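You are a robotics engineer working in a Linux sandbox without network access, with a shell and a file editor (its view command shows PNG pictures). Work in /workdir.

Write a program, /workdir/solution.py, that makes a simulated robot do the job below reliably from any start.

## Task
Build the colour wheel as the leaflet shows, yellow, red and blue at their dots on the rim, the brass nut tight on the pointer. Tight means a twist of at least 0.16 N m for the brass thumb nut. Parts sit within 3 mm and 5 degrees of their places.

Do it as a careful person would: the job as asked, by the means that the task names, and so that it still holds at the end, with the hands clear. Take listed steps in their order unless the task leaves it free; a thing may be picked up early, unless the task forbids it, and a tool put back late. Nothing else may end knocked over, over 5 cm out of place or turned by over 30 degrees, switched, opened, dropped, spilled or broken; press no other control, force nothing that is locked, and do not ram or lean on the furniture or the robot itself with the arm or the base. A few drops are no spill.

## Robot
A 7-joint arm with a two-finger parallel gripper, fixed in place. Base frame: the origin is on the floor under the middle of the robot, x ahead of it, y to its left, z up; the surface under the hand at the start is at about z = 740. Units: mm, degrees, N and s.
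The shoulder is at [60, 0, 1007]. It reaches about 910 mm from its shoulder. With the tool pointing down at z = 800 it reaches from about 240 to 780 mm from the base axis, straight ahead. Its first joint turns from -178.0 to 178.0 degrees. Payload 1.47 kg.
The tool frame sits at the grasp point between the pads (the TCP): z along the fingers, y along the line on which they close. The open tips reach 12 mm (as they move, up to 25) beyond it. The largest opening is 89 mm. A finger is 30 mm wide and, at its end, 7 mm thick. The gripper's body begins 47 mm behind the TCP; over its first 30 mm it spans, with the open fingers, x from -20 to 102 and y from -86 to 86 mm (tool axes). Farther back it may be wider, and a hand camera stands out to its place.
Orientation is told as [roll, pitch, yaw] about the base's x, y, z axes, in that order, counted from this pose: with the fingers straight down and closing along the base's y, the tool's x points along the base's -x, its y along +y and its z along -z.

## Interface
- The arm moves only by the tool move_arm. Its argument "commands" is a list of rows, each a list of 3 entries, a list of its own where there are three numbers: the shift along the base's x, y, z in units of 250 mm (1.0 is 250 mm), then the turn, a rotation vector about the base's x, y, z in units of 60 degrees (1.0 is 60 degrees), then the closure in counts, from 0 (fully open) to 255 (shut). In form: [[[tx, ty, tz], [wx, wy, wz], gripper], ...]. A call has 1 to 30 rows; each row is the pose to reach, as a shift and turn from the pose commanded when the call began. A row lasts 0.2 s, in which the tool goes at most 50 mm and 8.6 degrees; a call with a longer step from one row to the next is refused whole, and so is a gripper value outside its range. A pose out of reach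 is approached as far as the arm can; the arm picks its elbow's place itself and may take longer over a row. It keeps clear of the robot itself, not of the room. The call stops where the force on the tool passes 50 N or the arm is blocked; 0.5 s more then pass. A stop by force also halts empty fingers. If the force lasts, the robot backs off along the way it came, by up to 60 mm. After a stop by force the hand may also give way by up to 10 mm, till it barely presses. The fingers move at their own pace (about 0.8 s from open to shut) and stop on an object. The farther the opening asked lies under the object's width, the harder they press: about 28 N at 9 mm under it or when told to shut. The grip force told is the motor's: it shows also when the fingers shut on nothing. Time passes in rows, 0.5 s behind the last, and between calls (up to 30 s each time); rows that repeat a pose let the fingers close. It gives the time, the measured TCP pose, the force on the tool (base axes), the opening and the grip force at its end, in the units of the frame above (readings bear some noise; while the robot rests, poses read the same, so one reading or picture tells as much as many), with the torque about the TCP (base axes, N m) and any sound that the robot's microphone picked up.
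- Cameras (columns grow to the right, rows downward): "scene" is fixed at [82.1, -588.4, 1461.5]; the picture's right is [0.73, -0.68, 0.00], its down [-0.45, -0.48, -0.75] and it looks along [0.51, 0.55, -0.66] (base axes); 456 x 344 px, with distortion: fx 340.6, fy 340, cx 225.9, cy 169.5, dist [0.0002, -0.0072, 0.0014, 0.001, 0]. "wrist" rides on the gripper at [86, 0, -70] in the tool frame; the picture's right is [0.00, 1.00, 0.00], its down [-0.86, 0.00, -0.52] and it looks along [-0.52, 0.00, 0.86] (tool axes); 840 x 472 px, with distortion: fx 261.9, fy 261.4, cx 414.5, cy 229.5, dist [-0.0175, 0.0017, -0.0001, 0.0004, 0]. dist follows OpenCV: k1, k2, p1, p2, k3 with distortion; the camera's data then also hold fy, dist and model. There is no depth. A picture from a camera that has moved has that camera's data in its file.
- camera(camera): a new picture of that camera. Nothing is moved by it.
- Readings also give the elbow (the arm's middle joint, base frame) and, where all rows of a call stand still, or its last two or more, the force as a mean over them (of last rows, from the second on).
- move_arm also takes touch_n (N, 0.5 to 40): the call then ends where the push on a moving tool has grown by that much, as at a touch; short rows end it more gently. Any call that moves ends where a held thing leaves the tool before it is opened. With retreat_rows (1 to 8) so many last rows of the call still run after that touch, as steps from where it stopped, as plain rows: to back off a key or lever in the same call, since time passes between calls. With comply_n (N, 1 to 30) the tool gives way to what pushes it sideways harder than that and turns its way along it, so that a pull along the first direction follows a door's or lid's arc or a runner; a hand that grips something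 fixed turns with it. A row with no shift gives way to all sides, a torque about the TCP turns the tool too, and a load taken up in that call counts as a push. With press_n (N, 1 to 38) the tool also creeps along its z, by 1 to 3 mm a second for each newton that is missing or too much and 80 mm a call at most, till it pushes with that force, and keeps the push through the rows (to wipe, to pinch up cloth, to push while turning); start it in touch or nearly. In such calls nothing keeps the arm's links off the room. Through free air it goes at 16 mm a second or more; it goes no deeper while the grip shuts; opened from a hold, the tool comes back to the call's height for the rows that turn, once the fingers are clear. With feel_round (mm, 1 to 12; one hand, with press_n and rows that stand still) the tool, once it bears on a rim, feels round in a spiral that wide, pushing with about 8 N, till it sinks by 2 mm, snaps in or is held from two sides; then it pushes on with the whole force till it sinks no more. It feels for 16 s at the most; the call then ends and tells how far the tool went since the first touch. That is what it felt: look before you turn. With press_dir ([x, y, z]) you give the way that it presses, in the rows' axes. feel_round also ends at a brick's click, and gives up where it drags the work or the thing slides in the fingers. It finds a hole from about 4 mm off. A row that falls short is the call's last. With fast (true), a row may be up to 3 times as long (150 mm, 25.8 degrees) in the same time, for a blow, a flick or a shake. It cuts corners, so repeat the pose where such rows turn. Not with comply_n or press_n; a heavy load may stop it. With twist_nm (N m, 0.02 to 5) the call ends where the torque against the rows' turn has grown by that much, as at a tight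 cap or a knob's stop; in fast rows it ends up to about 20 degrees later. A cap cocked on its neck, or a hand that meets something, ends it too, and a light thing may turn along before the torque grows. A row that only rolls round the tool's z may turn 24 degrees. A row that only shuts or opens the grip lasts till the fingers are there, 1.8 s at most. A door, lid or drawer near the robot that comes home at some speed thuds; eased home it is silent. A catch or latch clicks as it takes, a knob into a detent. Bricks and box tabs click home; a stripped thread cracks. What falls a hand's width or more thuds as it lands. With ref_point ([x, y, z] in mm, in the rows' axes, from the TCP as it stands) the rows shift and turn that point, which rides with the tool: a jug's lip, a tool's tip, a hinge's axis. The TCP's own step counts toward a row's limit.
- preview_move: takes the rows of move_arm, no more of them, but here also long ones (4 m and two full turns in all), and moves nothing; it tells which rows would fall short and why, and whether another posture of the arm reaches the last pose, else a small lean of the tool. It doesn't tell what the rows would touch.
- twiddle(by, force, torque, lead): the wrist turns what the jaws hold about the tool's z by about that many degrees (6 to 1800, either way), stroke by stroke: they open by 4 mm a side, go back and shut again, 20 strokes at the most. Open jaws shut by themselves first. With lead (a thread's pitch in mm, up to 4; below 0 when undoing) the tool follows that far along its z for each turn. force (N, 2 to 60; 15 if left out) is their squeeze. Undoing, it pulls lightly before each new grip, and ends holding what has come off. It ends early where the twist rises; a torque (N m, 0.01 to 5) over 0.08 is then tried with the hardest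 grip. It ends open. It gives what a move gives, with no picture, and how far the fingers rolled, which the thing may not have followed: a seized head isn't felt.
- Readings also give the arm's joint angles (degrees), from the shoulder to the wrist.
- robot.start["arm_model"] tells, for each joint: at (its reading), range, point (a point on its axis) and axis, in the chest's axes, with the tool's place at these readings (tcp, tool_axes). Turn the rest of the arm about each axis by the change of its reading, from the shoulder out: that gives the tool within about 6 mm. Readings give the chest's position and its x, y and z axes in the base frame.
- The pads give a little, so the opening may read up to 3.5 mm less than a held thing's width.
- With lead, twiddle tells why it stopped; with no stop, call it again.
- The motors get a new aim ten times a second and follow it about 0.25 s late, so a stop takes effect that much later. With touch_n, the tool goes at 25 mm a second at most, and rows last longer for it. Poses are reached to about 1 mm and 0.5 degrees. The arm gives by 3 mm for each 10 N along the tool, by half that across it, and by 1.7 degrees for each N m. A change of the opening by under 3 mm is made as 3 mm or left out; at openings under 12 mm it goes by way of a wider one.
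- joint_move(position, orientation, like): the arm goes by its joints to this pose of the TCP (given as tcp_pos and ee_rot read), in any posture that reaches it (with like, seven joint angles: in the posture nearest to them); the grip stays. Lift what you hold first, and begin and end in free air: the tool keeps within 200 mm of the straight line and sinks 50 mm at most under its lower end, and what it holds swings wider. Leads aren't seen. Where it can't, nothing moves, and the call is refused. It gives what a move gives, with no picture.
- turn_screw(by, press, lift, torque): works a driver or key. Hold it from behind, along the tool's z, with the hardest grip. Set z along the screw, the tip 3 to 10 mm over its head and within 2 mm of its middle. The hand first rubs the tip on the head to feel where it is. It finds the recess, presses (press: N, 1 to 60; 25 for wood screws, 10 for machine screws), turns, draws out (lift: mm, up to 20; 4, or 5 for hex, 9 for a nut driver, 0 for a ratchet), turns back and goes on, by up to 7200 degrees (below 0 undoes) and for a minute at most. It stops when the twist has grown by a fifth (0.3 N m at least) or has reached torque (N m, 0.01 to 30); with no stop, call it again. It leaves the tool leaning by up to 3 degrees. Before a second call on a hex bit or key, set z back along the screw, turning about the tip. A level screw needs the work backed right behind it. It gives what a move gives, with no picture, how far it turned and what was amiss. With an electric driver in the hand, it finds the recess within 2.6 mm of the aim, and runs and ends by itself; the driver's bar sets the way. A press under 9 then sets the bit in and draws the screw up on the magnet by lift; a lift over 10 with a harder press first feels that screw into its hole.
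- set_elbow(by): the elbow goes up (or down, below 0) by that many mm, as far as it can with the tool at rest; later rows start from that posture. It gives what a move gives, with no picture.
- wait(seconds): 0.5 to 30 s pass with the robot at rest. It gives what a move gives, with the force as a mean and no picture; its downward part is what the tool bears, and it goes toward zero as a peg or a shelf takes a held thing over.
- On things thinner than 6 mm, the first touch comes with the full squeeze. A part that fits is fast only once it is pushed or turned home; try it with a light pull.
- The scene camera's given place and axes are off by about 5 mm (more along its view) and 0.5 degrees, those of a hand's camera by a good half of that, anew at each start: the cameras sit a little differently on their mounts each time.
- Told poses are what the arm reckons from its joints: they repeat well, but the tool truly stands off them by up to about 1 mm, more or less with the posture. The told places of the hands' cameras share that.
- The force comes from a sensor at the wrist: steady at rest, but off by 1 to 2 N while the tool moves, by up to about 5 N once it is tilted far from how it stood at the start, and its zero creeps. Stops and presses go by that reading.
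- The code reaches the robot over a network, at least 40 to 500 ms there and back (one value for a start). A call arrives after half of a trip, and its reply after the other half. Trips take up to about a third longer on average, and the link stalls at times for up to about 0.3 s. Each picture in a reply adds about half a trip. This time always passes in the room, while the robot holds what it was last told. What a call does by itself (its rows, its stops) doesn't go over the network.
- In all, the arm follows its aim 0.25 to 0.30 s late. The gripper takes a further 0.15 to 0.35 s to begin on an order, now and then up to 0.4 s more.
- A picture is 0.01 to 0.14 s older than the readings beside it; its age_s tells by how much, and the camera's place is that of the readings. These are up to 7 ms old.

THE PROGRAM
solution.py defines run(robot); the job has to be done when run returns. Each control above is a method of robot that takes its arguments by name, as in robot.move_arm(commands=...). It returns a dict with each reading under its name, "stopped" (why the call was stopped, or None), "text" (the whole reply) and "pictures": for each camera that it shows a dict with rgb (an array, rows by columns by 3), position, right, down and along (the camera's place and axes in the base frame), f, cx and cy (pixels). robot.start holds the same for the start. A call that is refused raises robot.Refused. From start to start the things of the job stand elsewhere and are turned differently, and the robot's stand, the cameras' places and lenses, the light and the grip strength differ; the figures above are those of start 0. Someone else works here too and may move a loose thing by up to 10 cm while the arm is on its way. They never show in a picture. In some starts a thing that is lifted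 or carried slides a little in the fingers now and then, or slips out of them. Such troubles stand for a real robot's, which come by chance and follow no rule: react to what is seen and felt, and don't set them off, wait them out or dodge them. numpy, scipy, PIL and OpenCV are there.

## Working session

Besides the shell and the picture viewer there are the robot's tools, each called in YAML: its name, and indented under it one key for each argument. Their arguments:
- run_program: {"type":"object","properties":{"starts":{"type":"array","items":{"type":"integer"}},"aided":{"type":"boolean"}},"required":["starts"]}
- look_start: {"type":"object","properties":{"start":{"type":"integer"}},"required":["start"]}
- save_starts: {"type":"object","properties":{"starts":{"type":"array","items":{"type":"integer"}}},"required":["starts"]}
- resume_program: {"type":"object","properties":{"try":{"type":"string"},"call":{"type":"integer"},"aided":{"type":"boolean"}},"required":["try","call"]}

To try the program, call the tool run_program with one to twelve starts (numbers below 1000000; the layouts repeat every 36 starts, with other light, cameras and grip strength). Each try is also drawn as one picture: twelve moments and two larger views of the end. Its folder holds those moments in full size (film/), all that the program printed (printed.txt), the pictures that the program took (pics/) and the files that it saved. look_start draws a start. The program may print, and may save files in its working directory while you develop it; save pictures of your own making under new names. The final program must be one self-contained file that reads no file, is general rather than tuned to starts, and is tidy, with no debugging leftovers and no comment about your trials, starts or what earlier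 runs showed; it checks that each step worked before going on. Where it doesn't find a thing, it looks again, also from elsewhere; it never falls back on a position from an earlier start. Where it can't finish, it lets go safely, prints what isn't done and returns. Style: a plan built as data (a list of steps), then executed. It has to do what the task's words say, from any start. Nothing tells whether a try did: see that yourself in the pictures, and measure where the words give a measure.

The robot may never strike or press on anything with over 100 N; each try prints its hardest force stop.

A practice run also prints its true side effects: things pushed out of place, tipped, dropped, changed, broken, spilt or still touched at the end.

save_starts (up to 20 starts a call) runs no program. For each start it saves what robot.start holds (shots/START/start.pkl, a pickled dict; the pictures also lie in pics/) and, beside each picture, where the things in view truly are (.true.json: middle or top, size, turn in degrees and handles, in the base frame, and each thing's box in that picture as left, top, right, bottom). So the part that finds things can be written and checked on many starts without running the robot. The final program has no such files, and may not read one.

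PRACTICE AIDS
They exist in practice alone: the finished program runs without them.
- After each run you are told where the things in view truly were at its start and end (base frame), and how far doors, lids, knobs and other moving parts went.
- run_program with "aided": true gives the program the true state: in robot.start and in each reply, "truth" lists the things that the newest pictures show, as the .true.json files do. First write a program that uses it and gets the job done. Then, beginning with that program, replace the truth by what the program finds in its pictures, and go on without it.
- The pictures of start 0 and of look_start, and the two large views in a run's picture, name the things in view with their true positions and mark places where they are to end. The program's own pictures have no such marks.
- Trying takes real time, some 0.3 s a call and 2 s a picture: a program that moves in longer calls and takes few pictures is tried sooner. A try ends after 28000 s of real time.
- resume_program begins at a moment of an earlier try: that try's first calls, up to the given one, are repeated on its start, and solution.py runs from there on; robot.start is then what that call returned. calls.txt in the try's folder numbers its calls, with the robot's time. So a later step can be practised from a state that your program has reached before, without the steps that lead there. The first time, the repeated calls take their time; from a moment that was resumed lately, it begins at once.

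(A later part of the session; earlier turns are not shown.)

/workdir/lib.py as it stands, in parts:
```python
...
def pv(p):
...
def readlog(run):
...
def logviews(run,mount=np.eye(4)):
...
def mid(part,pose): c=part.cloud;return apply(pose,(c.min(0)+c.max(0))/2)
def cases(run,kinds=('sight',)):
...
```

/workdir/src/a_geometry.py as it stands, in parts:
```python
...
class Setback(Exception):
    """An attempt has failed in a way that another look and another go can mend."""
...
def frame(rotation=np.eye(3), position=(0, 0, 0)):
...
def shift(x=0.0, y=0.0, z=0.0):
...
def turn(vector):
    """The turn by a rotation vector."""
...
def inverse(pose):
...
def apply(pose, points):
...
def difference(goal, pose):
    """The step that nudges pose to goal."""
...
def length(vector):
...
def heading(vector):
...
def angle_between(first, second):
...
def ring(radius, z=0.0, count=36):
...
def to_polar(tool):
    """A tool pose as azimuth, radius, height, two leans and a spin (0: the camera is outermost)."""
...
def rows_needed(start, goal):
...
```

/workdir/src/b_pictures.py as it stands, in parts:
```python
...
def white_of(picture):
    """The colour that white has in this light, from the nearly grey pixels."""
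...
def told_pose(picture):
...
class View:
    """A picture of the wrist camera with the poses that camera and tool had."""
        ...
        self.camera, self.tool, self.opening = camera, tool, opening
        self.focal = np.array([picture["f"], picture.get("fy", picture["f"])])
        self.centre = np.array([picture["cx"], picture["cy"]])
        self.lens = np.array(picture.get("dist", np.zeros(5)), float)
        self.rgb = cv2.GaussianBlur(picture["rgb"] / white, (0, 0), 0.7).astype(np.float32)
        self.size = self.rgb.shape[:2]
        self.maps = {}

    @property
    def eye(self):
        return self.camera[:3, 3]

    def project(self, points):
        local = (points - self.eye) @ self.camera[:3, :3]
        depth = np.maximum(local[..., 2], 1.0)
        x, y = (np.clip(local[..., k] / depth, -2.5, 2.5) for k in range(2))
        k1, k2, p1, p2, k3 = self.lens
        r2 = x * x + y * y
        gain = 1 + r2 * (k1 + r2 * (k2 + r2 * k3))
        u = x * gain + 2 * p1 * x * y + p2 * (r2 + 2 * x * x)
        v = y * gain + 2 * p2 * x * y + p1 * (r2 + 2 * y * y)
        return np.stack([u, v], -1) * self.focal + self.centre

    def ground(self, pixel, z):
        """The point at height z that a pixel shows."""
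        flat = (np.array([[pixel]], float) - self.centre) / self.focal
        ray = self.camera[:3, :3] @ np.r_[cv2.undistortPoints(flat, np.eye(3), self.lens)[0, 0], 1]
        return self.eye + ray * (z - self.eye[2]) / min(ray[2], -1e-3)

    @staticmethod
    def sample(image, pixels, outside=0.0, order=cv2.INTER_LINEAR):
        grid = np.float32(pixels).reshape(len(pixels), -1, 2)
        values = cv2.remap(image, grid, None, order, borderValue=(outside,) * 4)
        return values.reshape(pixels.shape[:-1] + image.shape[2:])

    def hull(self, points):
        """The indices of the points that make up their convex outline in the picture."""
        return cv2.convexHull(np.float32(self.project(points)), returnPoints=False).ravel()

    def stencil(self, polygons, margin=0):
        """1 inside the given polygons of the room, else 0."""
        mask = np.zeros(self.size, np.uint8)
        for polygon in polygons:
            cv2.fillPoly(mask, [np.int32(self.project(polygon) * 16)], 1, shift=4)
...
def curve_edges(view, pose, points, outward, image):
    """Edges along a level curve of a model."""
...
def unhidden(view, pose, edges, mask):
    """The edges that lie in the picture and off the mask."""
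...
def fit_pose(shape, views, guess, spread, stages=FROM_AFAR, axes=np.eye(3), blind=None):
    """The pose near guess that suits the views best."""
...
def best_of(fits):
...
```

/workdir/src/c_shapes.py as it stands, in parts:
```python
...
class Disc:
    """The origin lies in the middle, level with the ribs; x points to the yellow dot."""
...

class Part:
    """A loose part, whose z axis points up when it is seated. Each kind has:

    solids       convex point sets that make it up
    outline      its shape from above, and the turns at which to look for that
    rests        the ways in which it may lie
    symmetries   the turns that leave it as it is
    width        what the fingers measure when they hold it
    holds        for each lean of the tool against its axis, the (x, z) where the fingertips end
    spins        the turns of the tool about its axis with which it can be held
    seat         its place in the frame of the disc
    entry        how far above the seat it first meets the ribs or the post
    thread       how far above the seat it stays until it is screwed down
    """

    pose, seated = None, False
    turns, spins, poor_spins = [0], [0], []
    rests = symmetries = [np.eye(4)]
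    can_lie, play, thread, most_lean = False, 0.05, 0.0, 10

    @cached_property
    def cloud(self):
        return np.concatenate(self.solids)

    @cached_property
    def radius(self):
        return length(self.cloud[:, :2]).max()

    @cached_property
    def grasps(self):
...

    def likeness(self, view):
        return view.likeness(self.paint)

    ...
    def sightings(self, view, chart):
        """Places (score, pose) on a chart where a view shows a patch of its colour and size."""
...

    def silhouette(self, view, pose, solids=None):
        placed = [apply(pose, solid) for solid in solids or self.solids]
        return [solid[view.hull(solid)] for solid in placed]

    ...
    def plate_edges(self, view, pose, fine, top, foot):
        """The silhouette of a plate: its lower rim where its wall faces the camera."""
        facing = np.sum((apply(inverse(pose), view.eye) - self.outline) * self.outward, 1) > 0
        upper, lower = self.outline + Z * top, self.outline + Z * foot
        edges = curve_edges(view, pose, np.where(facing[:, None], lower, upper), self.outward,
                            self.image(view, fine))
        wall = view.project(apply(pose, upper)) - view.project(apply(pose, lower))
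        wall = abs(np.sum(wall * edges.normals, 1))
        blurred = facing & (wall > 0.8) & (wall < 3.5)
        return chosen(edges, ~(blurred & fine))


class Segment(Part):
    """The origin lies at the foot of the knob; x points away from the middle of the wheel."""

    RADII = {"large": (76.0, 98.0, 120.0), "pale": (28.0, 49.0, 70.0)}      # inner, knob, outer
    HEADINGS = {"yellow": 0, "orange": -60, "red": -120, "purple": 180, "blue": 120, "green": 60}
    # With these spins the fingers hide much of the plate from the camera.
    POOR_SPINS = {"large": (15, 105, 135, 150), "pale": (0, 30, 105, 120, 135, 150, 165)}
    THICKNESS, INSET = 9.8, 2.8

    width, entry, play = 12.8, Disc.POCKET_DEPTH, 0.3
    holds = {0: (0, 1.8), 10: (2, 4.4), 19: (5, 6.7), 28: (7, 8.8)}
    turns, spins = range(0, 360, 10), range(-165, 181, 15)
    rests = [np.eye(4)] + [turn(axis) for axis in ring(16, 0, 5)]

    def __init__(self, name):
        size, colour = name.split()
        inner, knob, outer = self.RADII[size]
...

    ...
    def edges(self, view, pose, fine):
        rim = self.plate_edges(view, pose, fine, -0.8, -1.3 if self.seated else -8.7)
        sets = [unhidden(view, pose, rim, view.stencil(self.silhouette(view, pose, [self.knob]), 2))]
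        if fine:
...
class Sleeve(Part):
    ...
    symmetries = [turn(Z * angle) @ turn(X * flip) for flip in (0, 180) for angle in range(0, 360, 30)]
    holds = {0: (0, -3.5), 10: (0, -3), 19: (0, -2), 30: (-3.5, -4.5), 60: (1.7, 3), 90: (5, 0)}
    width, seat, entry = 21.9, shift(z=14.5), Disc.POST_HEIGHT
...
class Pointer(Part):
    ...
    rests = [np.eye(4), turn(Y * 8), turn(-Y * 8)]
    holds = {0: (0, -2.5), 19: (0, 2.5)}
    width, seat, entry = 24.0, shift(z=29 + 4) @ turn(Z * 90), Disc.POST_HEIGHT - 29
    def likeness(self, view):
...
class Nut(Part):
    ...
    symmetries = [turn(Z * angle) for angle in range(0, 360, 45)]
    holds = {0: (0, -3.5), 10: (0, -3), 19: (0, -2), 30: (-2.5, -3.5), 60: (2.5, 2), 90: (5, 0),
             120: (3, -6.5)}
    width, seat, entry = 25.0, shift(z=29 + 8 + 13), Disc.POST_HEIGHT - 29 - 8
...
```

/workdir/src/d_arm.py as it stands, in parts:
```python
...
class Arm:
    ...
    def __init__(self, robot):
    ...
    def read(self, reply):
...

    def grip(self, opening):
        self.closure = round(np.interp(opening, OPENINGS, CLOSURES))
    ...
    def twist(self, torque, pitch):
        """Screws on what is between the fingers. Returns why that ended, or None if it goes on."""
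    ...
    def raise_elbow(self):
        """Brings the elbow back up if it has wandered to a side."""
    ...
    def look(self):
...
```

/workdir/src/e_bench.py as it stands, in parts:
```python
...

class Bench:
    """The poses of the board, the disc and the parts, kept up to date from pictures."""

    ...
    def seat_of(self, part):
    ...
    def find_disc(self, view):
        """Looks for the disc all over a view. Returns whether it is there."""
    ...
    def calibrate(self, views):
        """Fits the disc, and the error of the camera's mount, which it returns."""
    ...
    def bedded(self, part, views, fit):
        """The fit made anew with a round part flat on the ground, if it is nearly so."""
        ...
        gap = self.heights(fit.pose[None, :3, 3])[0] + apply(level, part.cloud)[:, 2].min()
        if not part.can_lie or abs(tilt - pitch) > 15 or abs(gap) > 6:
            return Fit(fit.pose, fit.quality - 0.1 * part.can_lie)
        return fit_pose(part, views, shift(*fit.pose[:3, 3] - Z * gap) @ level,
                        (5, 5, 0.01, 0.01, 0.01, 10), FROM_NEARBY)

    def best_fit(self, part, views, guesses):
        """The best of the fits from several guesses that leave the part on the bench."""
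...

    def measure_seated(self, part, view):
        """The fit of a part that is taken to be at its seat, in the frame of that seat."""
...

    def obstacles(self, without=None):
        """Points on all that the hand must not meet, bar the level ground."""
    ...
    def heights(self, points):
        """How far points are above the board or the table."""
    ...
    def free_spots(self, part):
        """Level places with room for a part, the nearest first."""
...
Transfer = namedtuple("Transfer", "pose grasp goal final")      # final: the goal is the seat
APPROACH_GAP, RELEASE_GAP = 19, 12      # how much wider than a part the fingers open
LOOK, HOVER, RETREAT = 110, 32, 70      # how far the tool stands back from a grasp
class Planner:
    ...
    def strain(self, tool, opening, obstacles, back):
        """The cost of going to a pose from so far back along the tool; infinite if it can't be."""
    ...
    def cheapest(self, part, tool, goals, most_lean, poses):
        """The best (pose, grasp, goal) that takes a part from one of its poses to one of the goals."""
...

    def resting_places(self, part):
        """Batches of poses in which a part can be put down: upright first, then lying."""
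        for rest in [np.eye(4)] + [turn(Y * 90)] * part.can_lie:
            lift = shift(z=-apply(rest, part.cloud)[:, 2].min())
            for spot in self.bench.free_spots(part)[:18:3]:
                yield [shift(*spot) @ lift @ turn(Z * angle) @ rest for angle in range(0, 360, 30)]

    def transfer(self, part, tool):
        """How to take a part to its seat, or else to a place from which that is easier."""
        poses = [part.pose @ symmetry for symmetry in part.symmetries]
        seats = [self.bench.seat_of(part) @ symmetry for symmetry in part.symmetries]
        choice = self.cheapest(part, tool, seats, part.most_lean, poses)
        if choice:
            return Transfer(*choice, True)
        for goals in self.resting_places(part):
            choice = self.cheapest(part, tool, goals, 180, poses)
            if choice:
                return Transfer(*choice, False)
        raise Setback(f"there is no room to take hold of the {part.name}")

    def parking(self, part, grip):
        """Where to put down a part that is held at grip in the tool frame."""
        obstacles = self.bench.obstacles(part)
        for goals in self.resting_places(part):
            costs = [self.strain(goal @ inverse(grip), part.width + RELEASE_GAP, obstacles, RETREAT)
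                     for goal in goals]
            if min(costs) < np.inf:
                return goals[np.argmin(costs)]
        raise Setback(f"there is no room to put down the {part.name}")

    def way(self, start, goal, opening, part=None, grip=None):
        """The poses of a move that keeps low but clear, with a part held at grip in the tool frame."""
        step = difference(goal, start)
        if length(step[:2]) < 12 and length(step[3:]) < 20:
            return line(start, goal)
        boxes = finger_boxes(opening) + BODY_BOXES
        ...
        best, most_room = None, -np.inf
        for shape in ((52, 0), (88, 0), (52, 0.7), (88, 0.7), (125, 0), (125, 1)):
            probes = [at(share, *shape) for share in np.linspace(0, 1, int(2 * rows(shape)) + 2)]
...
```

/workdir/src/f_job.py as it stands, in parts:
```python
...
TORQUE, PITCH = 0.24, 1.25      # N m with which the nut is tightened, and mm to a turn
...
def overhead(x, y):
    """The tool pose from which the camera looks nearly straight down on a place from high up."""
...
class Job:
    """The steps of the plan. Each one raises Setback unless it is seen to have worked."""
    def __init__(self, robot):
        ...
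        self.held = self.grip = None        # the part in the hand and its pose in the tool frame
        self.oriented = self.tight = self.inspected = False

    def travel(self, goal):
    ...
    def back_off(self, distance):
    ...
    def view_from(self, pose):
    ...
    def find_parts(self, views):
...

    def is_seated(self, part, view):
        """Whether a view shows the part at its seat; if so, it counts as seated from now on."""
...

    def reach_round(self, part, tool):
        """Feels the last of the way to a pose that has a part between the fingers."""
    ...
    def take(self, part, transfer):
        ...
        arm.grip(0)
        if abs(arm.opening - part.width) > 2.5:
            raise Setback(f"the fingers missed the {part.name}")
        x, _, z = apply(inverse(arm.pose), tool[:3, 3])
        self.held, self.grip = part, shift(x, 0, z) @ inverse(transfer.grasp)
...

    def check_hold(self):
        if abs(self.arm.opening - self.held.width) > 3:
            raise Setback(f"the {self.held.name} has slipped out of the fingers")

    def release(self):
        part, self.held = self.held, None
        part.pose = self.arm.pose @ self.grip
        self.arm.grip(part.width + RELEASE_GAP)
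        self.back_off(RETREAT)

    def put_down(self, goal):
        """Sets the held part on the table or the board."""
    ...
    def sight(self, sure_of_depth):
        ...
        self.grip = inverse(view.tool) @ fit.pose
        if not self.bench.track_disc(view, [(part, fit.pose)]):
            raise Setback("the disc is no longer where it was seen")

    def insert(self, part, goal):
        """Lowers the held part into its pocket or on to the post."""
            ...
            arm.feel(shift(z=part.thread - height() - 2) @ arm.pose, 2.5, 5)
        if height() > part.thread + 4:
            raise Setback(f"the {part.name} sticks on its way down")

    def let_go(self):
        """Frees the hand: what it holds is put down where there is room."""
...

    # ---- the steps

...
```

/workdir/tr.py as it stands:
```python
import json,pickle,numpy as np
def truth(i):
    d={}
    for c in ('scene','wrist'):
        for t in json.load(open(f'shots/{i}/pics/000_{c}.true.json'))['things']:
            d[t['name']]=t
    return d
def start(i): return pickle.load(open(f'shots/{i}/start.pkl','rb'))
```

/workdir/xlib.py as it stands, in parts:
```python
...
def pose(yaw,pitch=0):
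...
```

```bash
cd /workdir && python - <<'E'
def sub(path,old,new):
    s=open(path).read();assert s.count(old)==1,(path,old,s.count(old));open(path,'w').write(s.replace(old,new))
def cut(path,a,b,new):
    s=open(path).read();i=s.index(a);j=s.index(b,i) if b else len(s);open(path,'w').write(s[:i]+new+s[j:])
c='src/c_shapes.py'
sub(c,'''class Part:
''','''def grasps_from(holds, spins, base=np.eye(4)):
    """Grasps as (lean, spin, pose of the tool)."""
    return [(lean, spin, base @ turn(Z * spin) @ shift(x=sense * x, z=z) @ turn(-Y * sense * lean)
             @ DOWN @ shift(z=-TIP))
            for lean, x, z in holds for spin in spins for sense in ((1, -1) if lean else (1,))]


class Part:
''')
sub(c,"    holds        for each lean of the tool against its axis, the (x, z) where the fingertips end\n","    holds        leans of the tool against its axis, each with the x and z of the fingertips\n")
sub(c,"    pose, seated = None, False\n","    pose, seated, fast, upside_down = None, False, False, False\n    views = ()      # the pictures that show it where it lies now\n")
cut(c,"    @cached_property\n    def grasps(self):","    def likeness(self, view):",'''    @property
    def grasps(self):
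        return grasps_from(self.holds, self.spins)

''')
cut(c,'        """The silhouette of a plate:',"        edges = curve_edges(view, pose, np.where",'''        """The silhouette of a plate: the farther rim where its wall faces the camera."""
        eye = apply(inverse(pose), view.eye)
        facing = np.sum((eye - self.outline) * self.outward, 1) > 0
        upper, lower = (self.outline + Z * z for z in ((top, foot) if eye[2] > 0 else (foot, top)))
''')
cut(c,"    width, entry, play = 12.8","    def __init__(self, name):",'''    # A segment that lies knob down is taken by its inner and outer rims.
    RIM_HOLDS = [(0, 0, -13), (0, 0, -8), (30, 5, -6), (60, 12, -2), (60, 12, 2)]

    entry, play = Disc.POCKET_DEPTH, 0.3
    holds = [(0, 0, 1.8), (10, 2, 4.4), (19, 5, 6.7), (28, 7, 8.8)]
    turns, spins = range(0, 360, 10), range(-165, 181, 15)
    rests = [np.eye(4)] + [turn(axis) for axis in np.r_[ring(16, 0, 5), ring(38, 0, 6)]]

''')
sub(c,'''    def silhouette(self, view, pose, solids=None):
        exposed''','''    @property
    def upside_down(self):
        return self.pose[2, 2] < 0

    @property
    def width(self):
        return 43.0 if self.upside_down else 12.8

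    @property
    def grasps(self):
        if not self.upside_down:
            return super().grasps
        middle = apply(self.pose, (-0.7, 0, -self.THICKNESS / 2))
        level = shift(*middle) @ turn(Z * heading(self.pose[:3, 1]))
        return grasps_from(self.RIM_HOLDS, (0, 180), inverse(self.pose) @ level)

    def knob_contrast(self, view, pose):
        """How much the place of the knob stands out from the plate, were it knob up."""
        knob = view.stencil(self.silhouette(view, pose, [self.knob])) * (1 - view.hand)
        plate = view.stencil(self.silhouette(view, pose, self.tops)) * (1 - view.hand)
        knob, plate = view.rgb[knob > 0], view.rgb[plate > knob]
        if min(len(knob), len(plate)) < 15:
            return np.nan
        paint = np.median(plate, 0)
        return np.percentile(length(knob - paint), 35) / length(paint)

    def silhouette(self, view, pose, solids=None):
        exposed''')
sub(c,'''        sets = [unhidden(view, pose, rim, view''','''        if apply(inverse(pose), view.eye)[2] < 0:
            return [rim]
        sets = [unhidden(view, pose, rim, view''')
sub(c,"holds = {0: (0, -3.5), 10: (0, -3), 19: (0, -2), 30: (-3.5, -4.5), 60: (1.7, 3), 90: (5, 0)}","holds = [(0, 0, -3.5), (10, 0, -3), (19, 0, -2), (30, -3.5, -4.5), (60, 1.7, 3), (90, 5, 0)]")
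sub(c,"holds = {0: (0, -2.5), 19: (0, 2.5)}","holds = [(0, 0, -2.2), (19, 0, 2.7)]")
sub(c,"holds = {0: (0, -3.5), 10: (0, -3), 19: (0, -2), 30: (-2.5, -3.5), 60: (2.5, 2), 90: (5, 0),\n             120: (3, -6.5)}","holds = [(0, 0, -3.5), (10, 0, -3), (19, 0, -2), (30, -2.5, -3.5), (60, 2.5, 2), (90, 5, 0),\n             (120, 3, -6.5), (180, 0, -4)]")

d='src/d_arm.py'
sub(d,'''    def grip(self, opening):''','''    def press(self, force):
        """Presses down for two seconds and gives way to the sides."""
        self.read(self.robot.move_arm(commands=[[[0, 0, 0], [0, 0, 0], self.closure]] * 10,
                                      press_n=force, press_dir=[0, 0, -1], comply_n=1.5))

    def grip(self, opening):''')

e='src/e_bench.py'
cut(e,"    def best_fit(","    def measure_seated(",'''    def right_way_up(self, segment, views, fit):
        """The fit of a segment made anew, knob up or knob down as the views show it."""
        over = shift(z=-segment.THICKNESS) @ turn(X * 180)
        up = fit.pose if fit.pose[2, 2] > 0 else fit.pose @ over
        contrasts = [segment.knob_contrast(view, up) for view in views]
        knob_up = np.nanmax(contrasts + [0]) > 0.12
        if knob_up == (fit.pose[2, 2] > 0):
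            return fit
        return fit_pose(segment, views, fit.pose @ over, LOOSE, FROM_NEARBY)

    def best_fit(self, part, views, guesses):
        """The best of the fits from several guesses that leave the part on the bench."""
        best = best_of([])
        for guess in guesses:
            fit = fit_pose(part, views, guess, LOOSE)
            if part.can_lie:
                fit = self.bedded(part, views, fit)
            elif isinstance(part, Segment) and fit.quality > 0.3:
                fit = self.right_way_up(part, views, fit)
            if -12 < self.heights(apply(fit.pose, part.cloud)).min() < 80:
                best = best_of([best, fit])
            if best.quality > 0.88:
                break
        return best

    def search(self, part, views, chart):
        """Looks for a part all over a chart. Returns whether it is there."""
        places = sorted((place for view in views for place in part.sightings(view, chart)),
                        key=lambda place: -place[0])
        for place in [place for score, place in places[:5] if score > 0.3]:
            fit = self.best_fit(part, views, [place @ rest for rest in part.rests])
            if fit.quality > 0.62:
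                # The pointer's shadow makes it seem nearer: only views far apart tell its height.
                part.pose, part.views = fit.pose, views if isinstance(part, Pointer) else ()
                return True
        return False

    def track(self, part, view):
        """Fits a part anew near its last place. Returns whether it is still there."""
        part.views = [*part.views, view]
        level = shift(*part.pose[:3, 3]) @ turn(Z * heading(part.pose[:3, 0]))
        guesses = [part.pose] + [level @ rest for rest in part.rests if part.can_lie]
        fit = self.best_fit(part, part.views, guesses)
        if fit.quality < 0.5 or fit_pose(part, [view], fit.pose, [1] * 6, FROM_NEARBY).quality < 0.35:
            return False
        part.pose = min((fit.pose @ symmetry for symmetry in part.symmetries),
                        key=lambda pose: rows_needed(pose, part.pose))
        return True

''')
sub(e,'''        if not part.can_lie or abs(tilt - pitch) > 15 or abs(gap) > 6:
            return Fit(fit.pose, fit.quality - 0.1 * part.can_lie)
''','''        if abs(tilt - pitch) > 15 or abs(gap) > 6:
            return Fit(fit.pose, fit.quality - 0.1)
''')
sub(e,'''class Bench:
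''','''LOOSE = (8, 8, 8, 5, 5, 15)     # how far a loose part is expected from a guess


class Bench:
''')
cut(e,"    def resting_places(","    def parking(",'''    def resting_places(self, part):
        """Batches of poses in which a part can be put down, the most useful first."""
        rests = [(np.eye(4), 0)] + [(turn(Y * 90), 0)] * part.can_lie
        if part.upside_down:
            # Swung past the upright and let go, it topples on to its foot.
            lying = turn(-Z * heading(part.pose[:3, 1])) @ frame(part.pose[:3, :3])
            rests = [(turn(Y * angle) @ lying, 58) for angle in (115, -115)] + [(lying, 0)]
        for rest, least_height in rests:
            lift = shift(z=max(-apply(rest, part.cloud)[:, 2].min(), least_height))
            for spot in self.bench.free_spots(part)[:18:3]:
                yield [shift(*spot) @ lift @ turn(Z * angle) @ rest for angle in range(0, 360, 30)]

    def can_turn_over(self, segment, pose):
        """Whether the hand could lean far over a segment that lay knob down at this pose."""
        obstacles = self.bench.obstacles(segment)
        return any(self.strain(pose @ grasp, segment.width + APPROACH_GAP, obstacles, LOOK) < 4.5
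                   for lean, _, grasp in segment.grasps if lean == 60)

    def transfer(self, part, tool):
        """How to take a part to its seat, or else to a place from which that is easier."""
        poses = [part.pose @ symmetry for symmetry in part.symmetries]
        seats = [self.bench.seat_of(part) @ symmetry for symmetry in part.symmetries]
        choice = self.cheapest(part, tool, seats, part.most_lean, poses)
        if choice:
            return Transfer(*choice, True)
        for goals in self.resting_places(part):
            if part.upside_down:
                goals = [goal for goal in goals
                         if goal[2, 2] > 0.2 or goal[2, 2] < -0.5 and self.can_turn_over(part, goal)]
            choice = goals and self.cheapest(part, tool, goals, 180, poses)
            if choice:
                return Transfer(*choice, False)
        raise Setback(f"there is no room to take hold of the {part.name}")

''')
sub(e,"((52, 0), (88, 0), (52, 0.7), (88, 0.7), (125, 0), (125, 1))","((52, 0), (52, 0.7), (88, 0), (88, 0.7), (125, 0), (125, 1))")

f='src/f_job.py'
sub(f,"        self.oriented = self.tight = self.inspected = False\n","        self.oriented = False\n")
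cut(f,"    def is_seated(","    def reach_round(",'''    def survey(self, variant):
        """Finds the disc and the loose parts again, from a different side with each variant."""
        self.arm.grip(0)
        x, y, _ = self.bench.board_pose[:3, 3] + arc(60 * (variant > 0), [130 * variant])[0]
        offsets = (260, 0, -260) if self.arm.pose[1, 3] > y else (-260, 0, 260)
        views = [self.view_from(overhead(x - 110, y + offset)) for offset in offsets]
        if not any(self.bench.find_disc(views[k]) for k in (1, 0, 2)):
            raise Setback("the disc is not in sight")
        self.find_parts(views)

    def track_disc(self, view, extra=()):
        if not self.bench.track_disc(view, extra):
            raise Setback("the disc is no longer where it was seen")

    def confirm_seated(self, part):
        view = self.arm.look()
        self.track_disc(view, [(part, self.bench.seat_of(part))])
        if not self.bench.check_seat(part, view):
            raise Setback(f"the {part.name} is not down on its seat")

    def astray(self, parts):
        """Those of the parts that are not seen at their seats from any of three sides."""
        for spin in (0, 100, -100):
            if parts:
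                view = self.view_from(facing(self.bench.disc_pose[:3, 3], spin))
                self.track_disc(view)
                parts = [part for part in parts if not self.bench.check_seat(part, view)]
        return parts

    # ---- handling

    def approach(self, part):
        """Brings the open fingers just short of a part, measuring it on the way."""
        arm = self.arm

        def track(view):
            if not self.bench.track(part, view):
                raise Setback(f"the {part.name} is no longer where it was seen")

        if part.pose is None:
            raise Setback(f"the {part.name} is not in sight")
        if part.can_lie or part.upside_down:
            track(self.view_from(facing(part.pose[:3, 3], 0)))
        for distance in (LOOK, HOVER, HOVER, HOVER, HOVER):
            transfer = self.planner.transfer(part, arm.pose)
            part.pose, tool = transfer.pose, transfer.pose @ transfer.grasp
            if abs(arm.opening - part.width - APPROACH_GAP) > 3:
                arm.grip(part.width + APPROACH_GAP)
            self.travel(tool @ shift(z=-distance))
            if distance == LOOK:
                arm.raise_elbow()
            track(arm.look())
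            step = difference(part.pose @ transfer.grasp, tool)
            if distance == HOVER and length(step[:3]) < 6 and length(step[3:]) < 8:
                return transfer._replace(pose=part.pose)
        raise Setback(f"the {part.name} does not keep its place")

''')
sub(f,'''        if abs(arm.opening - part.width) > 2.5:
            raise Setback(f"the fingers missed the {part.name}")
''','''        if not self.holds(part):
            raise Setback(f"the fingers missed the {part.name}")
''')
sub(f,'''    def check_hold(self):
        if abs(self.arm.opening - self.held.width) > 3:
''','''    def holds(self, part):
        return abs(self.arm.opening - part.width) < (9 if part.upside_down else 2.8)

    def check_hold(self):
        if not self.holds(self.held):
''')
sub(f,'''        part.pose = self.arm.pose @ self.grip
        self.arm.grip(part.width + RELEASE_GAP)
        self.back_off(RETREAT)
''','''        self.arm.grip(part.width + RELEASE_GAP * (2.5 if part.upside_down else 1))
        part.pose, part.views = self.arm.pose @ self.grip, ()
        self.back_off(RETREAT)
''')
sub(f,'''        if not self.bench.track_disc(view, [(part, fit.pose)]):
            raise Setback("the disc is no longer where it was seen")
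''','''        self.track_disc(view, [(part, fit.pose)])
''')
sub(f,'''        if height() > part.thread + 4:
''','''        for force in (4, 8):
            if height() > part.thread + 3:
                arm.press(force)
        if height() > part.thread + 4:
''')
cut(f,"    # ---- the steps",None,'''    def recover(self, variant, name):
        """Frees the hand and takes stock; the part named may have got to its seat after all."""
        self.let_go()
        self.survey(variant)
        part = self.bench.parts.get(name)
        if part and (part.pose is None or length((part.pose - self.bench.seat_of(part))[:2, 3]) < 25):
            self.astray([part])

    # ---- the steps

    def install(self, name):
        """Takes a part to its seat, by way of a better place if it lies awkwardly."""
        part = self.bench.parts[name]
        for _ in range(5):
            transfer = self.approach(part)
            self.take(part, transfer)
            if transfer.final:
                break
            self.put_down(transfer.goal)
            self.survey(0)
        else:
            raise Setback(f"the {name} does not come to lie well")
        self.planner.failed.append(transfer.goal @ transfer.grasp)
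        self.insert(part, transfer.goal)
        self.release()
        self.confirm_seated(part)
        self.planner.failed.clear()

    def tighten(self, name):
        """Screws the nut down on to the pointer until the twist at the wrist reaches TORQUE."""
        arm, nut = self.arm, self.bench.parts[name]

        def grasp():
            return min((nut.pose @ symmetry @ nut.grasps[0][2] for symmetry in nut.symmetries),
                       key=lambda tool: abs(to_polar(tool)[5]))

        arm.grip(nut.width + RELEASE_GAP)
        self.travel(grasp() @ shift(z=-HOVER))
        self.confirm_seated(nut)
        self.reach_round(nut, grasp())
        stop = next(filter(None, (arm.twist(TORQUE, PITCH) for _ in range(6))), "it turns freely")
        nut.fast = self.bench.parts["pointer"].fast = arm.opening > nut.width - 5
        self.back_off(RETREAT)
        self.confirm_seated(nut)
        if "torque asked" not in stop or (nut.pose - self.bench.seat_of(nut))[2, 3] > 2.5:
            raise Setback(f"the nut is not tight: {stop}")

    def inspect(self, *names):
        """Checks the parts once more, which leaves the hand well above the wheel."""
        self.arm.grip(0)
        for part in self.astray([self.bench.parts[name] for name in names]):
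            raise Setback(f"the {part.name} is not in its place")
''')
sub(e,'''    def obstacles(self''','''    def check_seat(self, part, view):
        """Whether a view shows the part at its seat. What is screwed fast counts as seated anyway."""
        offset, quality = self.measure_seated(part, view)
        rise = (apply(offset, part.cloud) - part.cloud)[:, 2]
        angle = heading(offset[:3, 0])
        seen = (quality > 0.5 and -3.5 < rise.min() and rise.max() < 3.5 + part.thread
                and length(offset[:2, 3]) < 2.5 and (part.can_lie or abs(angle) < 3.5 + part.fast))
        if seen:
            height = np.clip(offset[2, 3], 0, part.thread)
            part.pose = self.seat_of(part) @ shift(z=height) @ turn(Z * angle)
        part.seated = seen or part.fast
        return seen

    def obstacles(self''')
E
cat > src/g_plan.py <<'E'


# ---------------------------------------------------------------- the plan

Step = namedtuple("Step", "title action parts")

SEGMENTS = tuple(f"{size} {colour}" for size in ("large", "pale")
                 for colour in ("blue", "red", "yellow", "green", "purple", "orange"))
PLAN = [
    Step("find the disc and the parts", Job.get_bearings, ()),
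    *(Step(f"set in the {name} segment", Job.install, (name,)) for name in SEGMENTS),
    Step("check the segments", Job.inspect, SEGMENTS),
    *(Step(f"put the {name} on the post", Job.install, (name,))
      for name in ("sleeve", "pointer", "nut")),
    Step("tighten the nut", Job.tighten, ("nut",)),
    Step("check the finished wheel", Job.inspect, SEGMENTS + ("pointer", "nut")),
]
ATTEMPTS = 10       # for each step


def run(robot):
    job, finished, setbacks, upset = Job(robot), set(), Counter(), None

    def is_done(step):
        if step.action is Job.install:
            return job.bench.parts[step.parts[0]].seated
        return step in finished

    while pending := [step for step in PLAN if not is_done(step)]:
        step = upset or pending[0]
        if setbacks[step] == ATTEMPTS:
            with suppress(Setback, robot.Refused):
                job.let_go()
            print("Not done:", "; ".join(step.title for step in pending))
            return
        try:
            if upset and job.oriented:
                job.recover(setbacks[step] - 1, step.parts[0])
            else:
                step.action(job, *step.parts)
                finished.add(step)
            upset = None
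        except (Setback, robot.Refused) as trouble:
            print(f"Trying to {step.title}: {trouble}")
            setbacks[step] += 1
            upset = step
    print("The colour wheel is built and the nut is tight.")
E
cat >> lib.py <<'E'
def views_at(run,calls):
    import pickle,os
    log=readlog(run);f=f'/workdir/runs/{run}/cases.pkl'
    vs=logviews(run)[:5];b=Bench();b.find_disc(vs[0]);m=b.calibrate(vs);w=white_of(next(r for n,_,r in log if n=='camera')['pictures']['wrist']);out=[]
    for k in calls:
        p=log[k][2]['pictures']['wrist'];t=told_pose(p);op=next(q['width'] for _,_,q in log[k::-1] if isinstance(q,dict) and 'width' in q)
        out.append(View(p,t@m,t@inverse(CAMERA),op,w))
    return b,vs,out
E
cat > t15.py <<'E'
from lib import *
from tr import start
b,vs0,vs=views_at('014_start0',(34,37,39,41,53,55))
job=Job(type('R',(),{'start':start(0)}));job.bench=job.planner.bench=b
t=time.time();job.find_parts(vs[:3]);print(time.time()-t)
for n,p in b.parts.items():
    if isinstance(p,Segment):
        up=p.pose if p.pose[2,2]>0 else p.pose@shift(z=-9.8)@turn(X*180)
        print(n,angle_between(p.pose[:3,2],Z).round(),np.array([p.knob_contrast(v,up) for v in vs]))
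p=b.parts['large blue'];print(pv(p.pose),mid(p,p.pose))
for v in vs[3:]: print(b.track(p,v),pv(p.pose),angle_between(p.pose[:3,2],Z))
for k in range(2):
    t=time.time();tr=job.planner.transfer(p,vs[3].tool);print(time.time()-t,to_polar(tr.pose@tr.grasp),to_polar(tr.goal@tr.grasp),angle_between(tr.goal[:3,2],Z),tr.goal[:3,3]);p.pose=tr.goal
    if tr.goal[2,2]>0: break
E
python t15.py
```

```text
4.038533687591553
large yellow 0.0 [0.25 0.3  0.26  nan  nan  nan]
pale yellow 1.0 [0.29  nan 0.25 0.31 0.26 0.33]
large orange 0.0 [0.26 0.29 0.23 0.3  0.24 0.28]
pale orange 1.0 [0.17 0.23 0.22 0.32  nan  nan]
large red 0.0 [0.25 0.28 0.28 0.31  nan  nan]
pale red 1.0 [0.23 0.2  0.19 0.26  nan  nan]
large purple 9.0 [ nan 0.4  0.42  nan  nan  nan]
pale purple 1.0 [0.26 0.29 0.26 0.3  0.44  nan]
large blue 152.0 [0.01 0.06 0.01 0.01 0.02 0.04]
pale blue 1.0 [0.31 0.35 0.35 0.42  nan  nan]
large green 16.0 [0.43  nan 0.42 0.35  nan  nan]
pale green 1.0 [0.26 0.21 0.24 0.29  nan  nan]
[608.14 151.47 781.34 -86.97   6.19 -27.25] [608.34 153.64 775.94]
True [607.43 152.2  780.38 -86.9    5.79 -27.59] 151.71140576934755
True [607.47 151.87 781.53 -87.09   6.   -27.93] 151.32078609788817
True [607.5  151.87 781.49 -87.18   5.98 -28.16] 151.0996312661763
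0.21861815452575684 [ 15.8  568.44 802.45   0.    -0.   -10.76] [ 38.36 438.18 777.93  -0.    -0.   -98.36] 151.09963126617623 [401.18 270.18 756.97]
0.23164033889770508 [ 39.6  439.68 775.43 -59.16  10.01 -99.6 ] [ 40.72 446.24 799.   -41.69  35.88  49.28] 71.73073230302214 [401.18 270.18 797.79]
```

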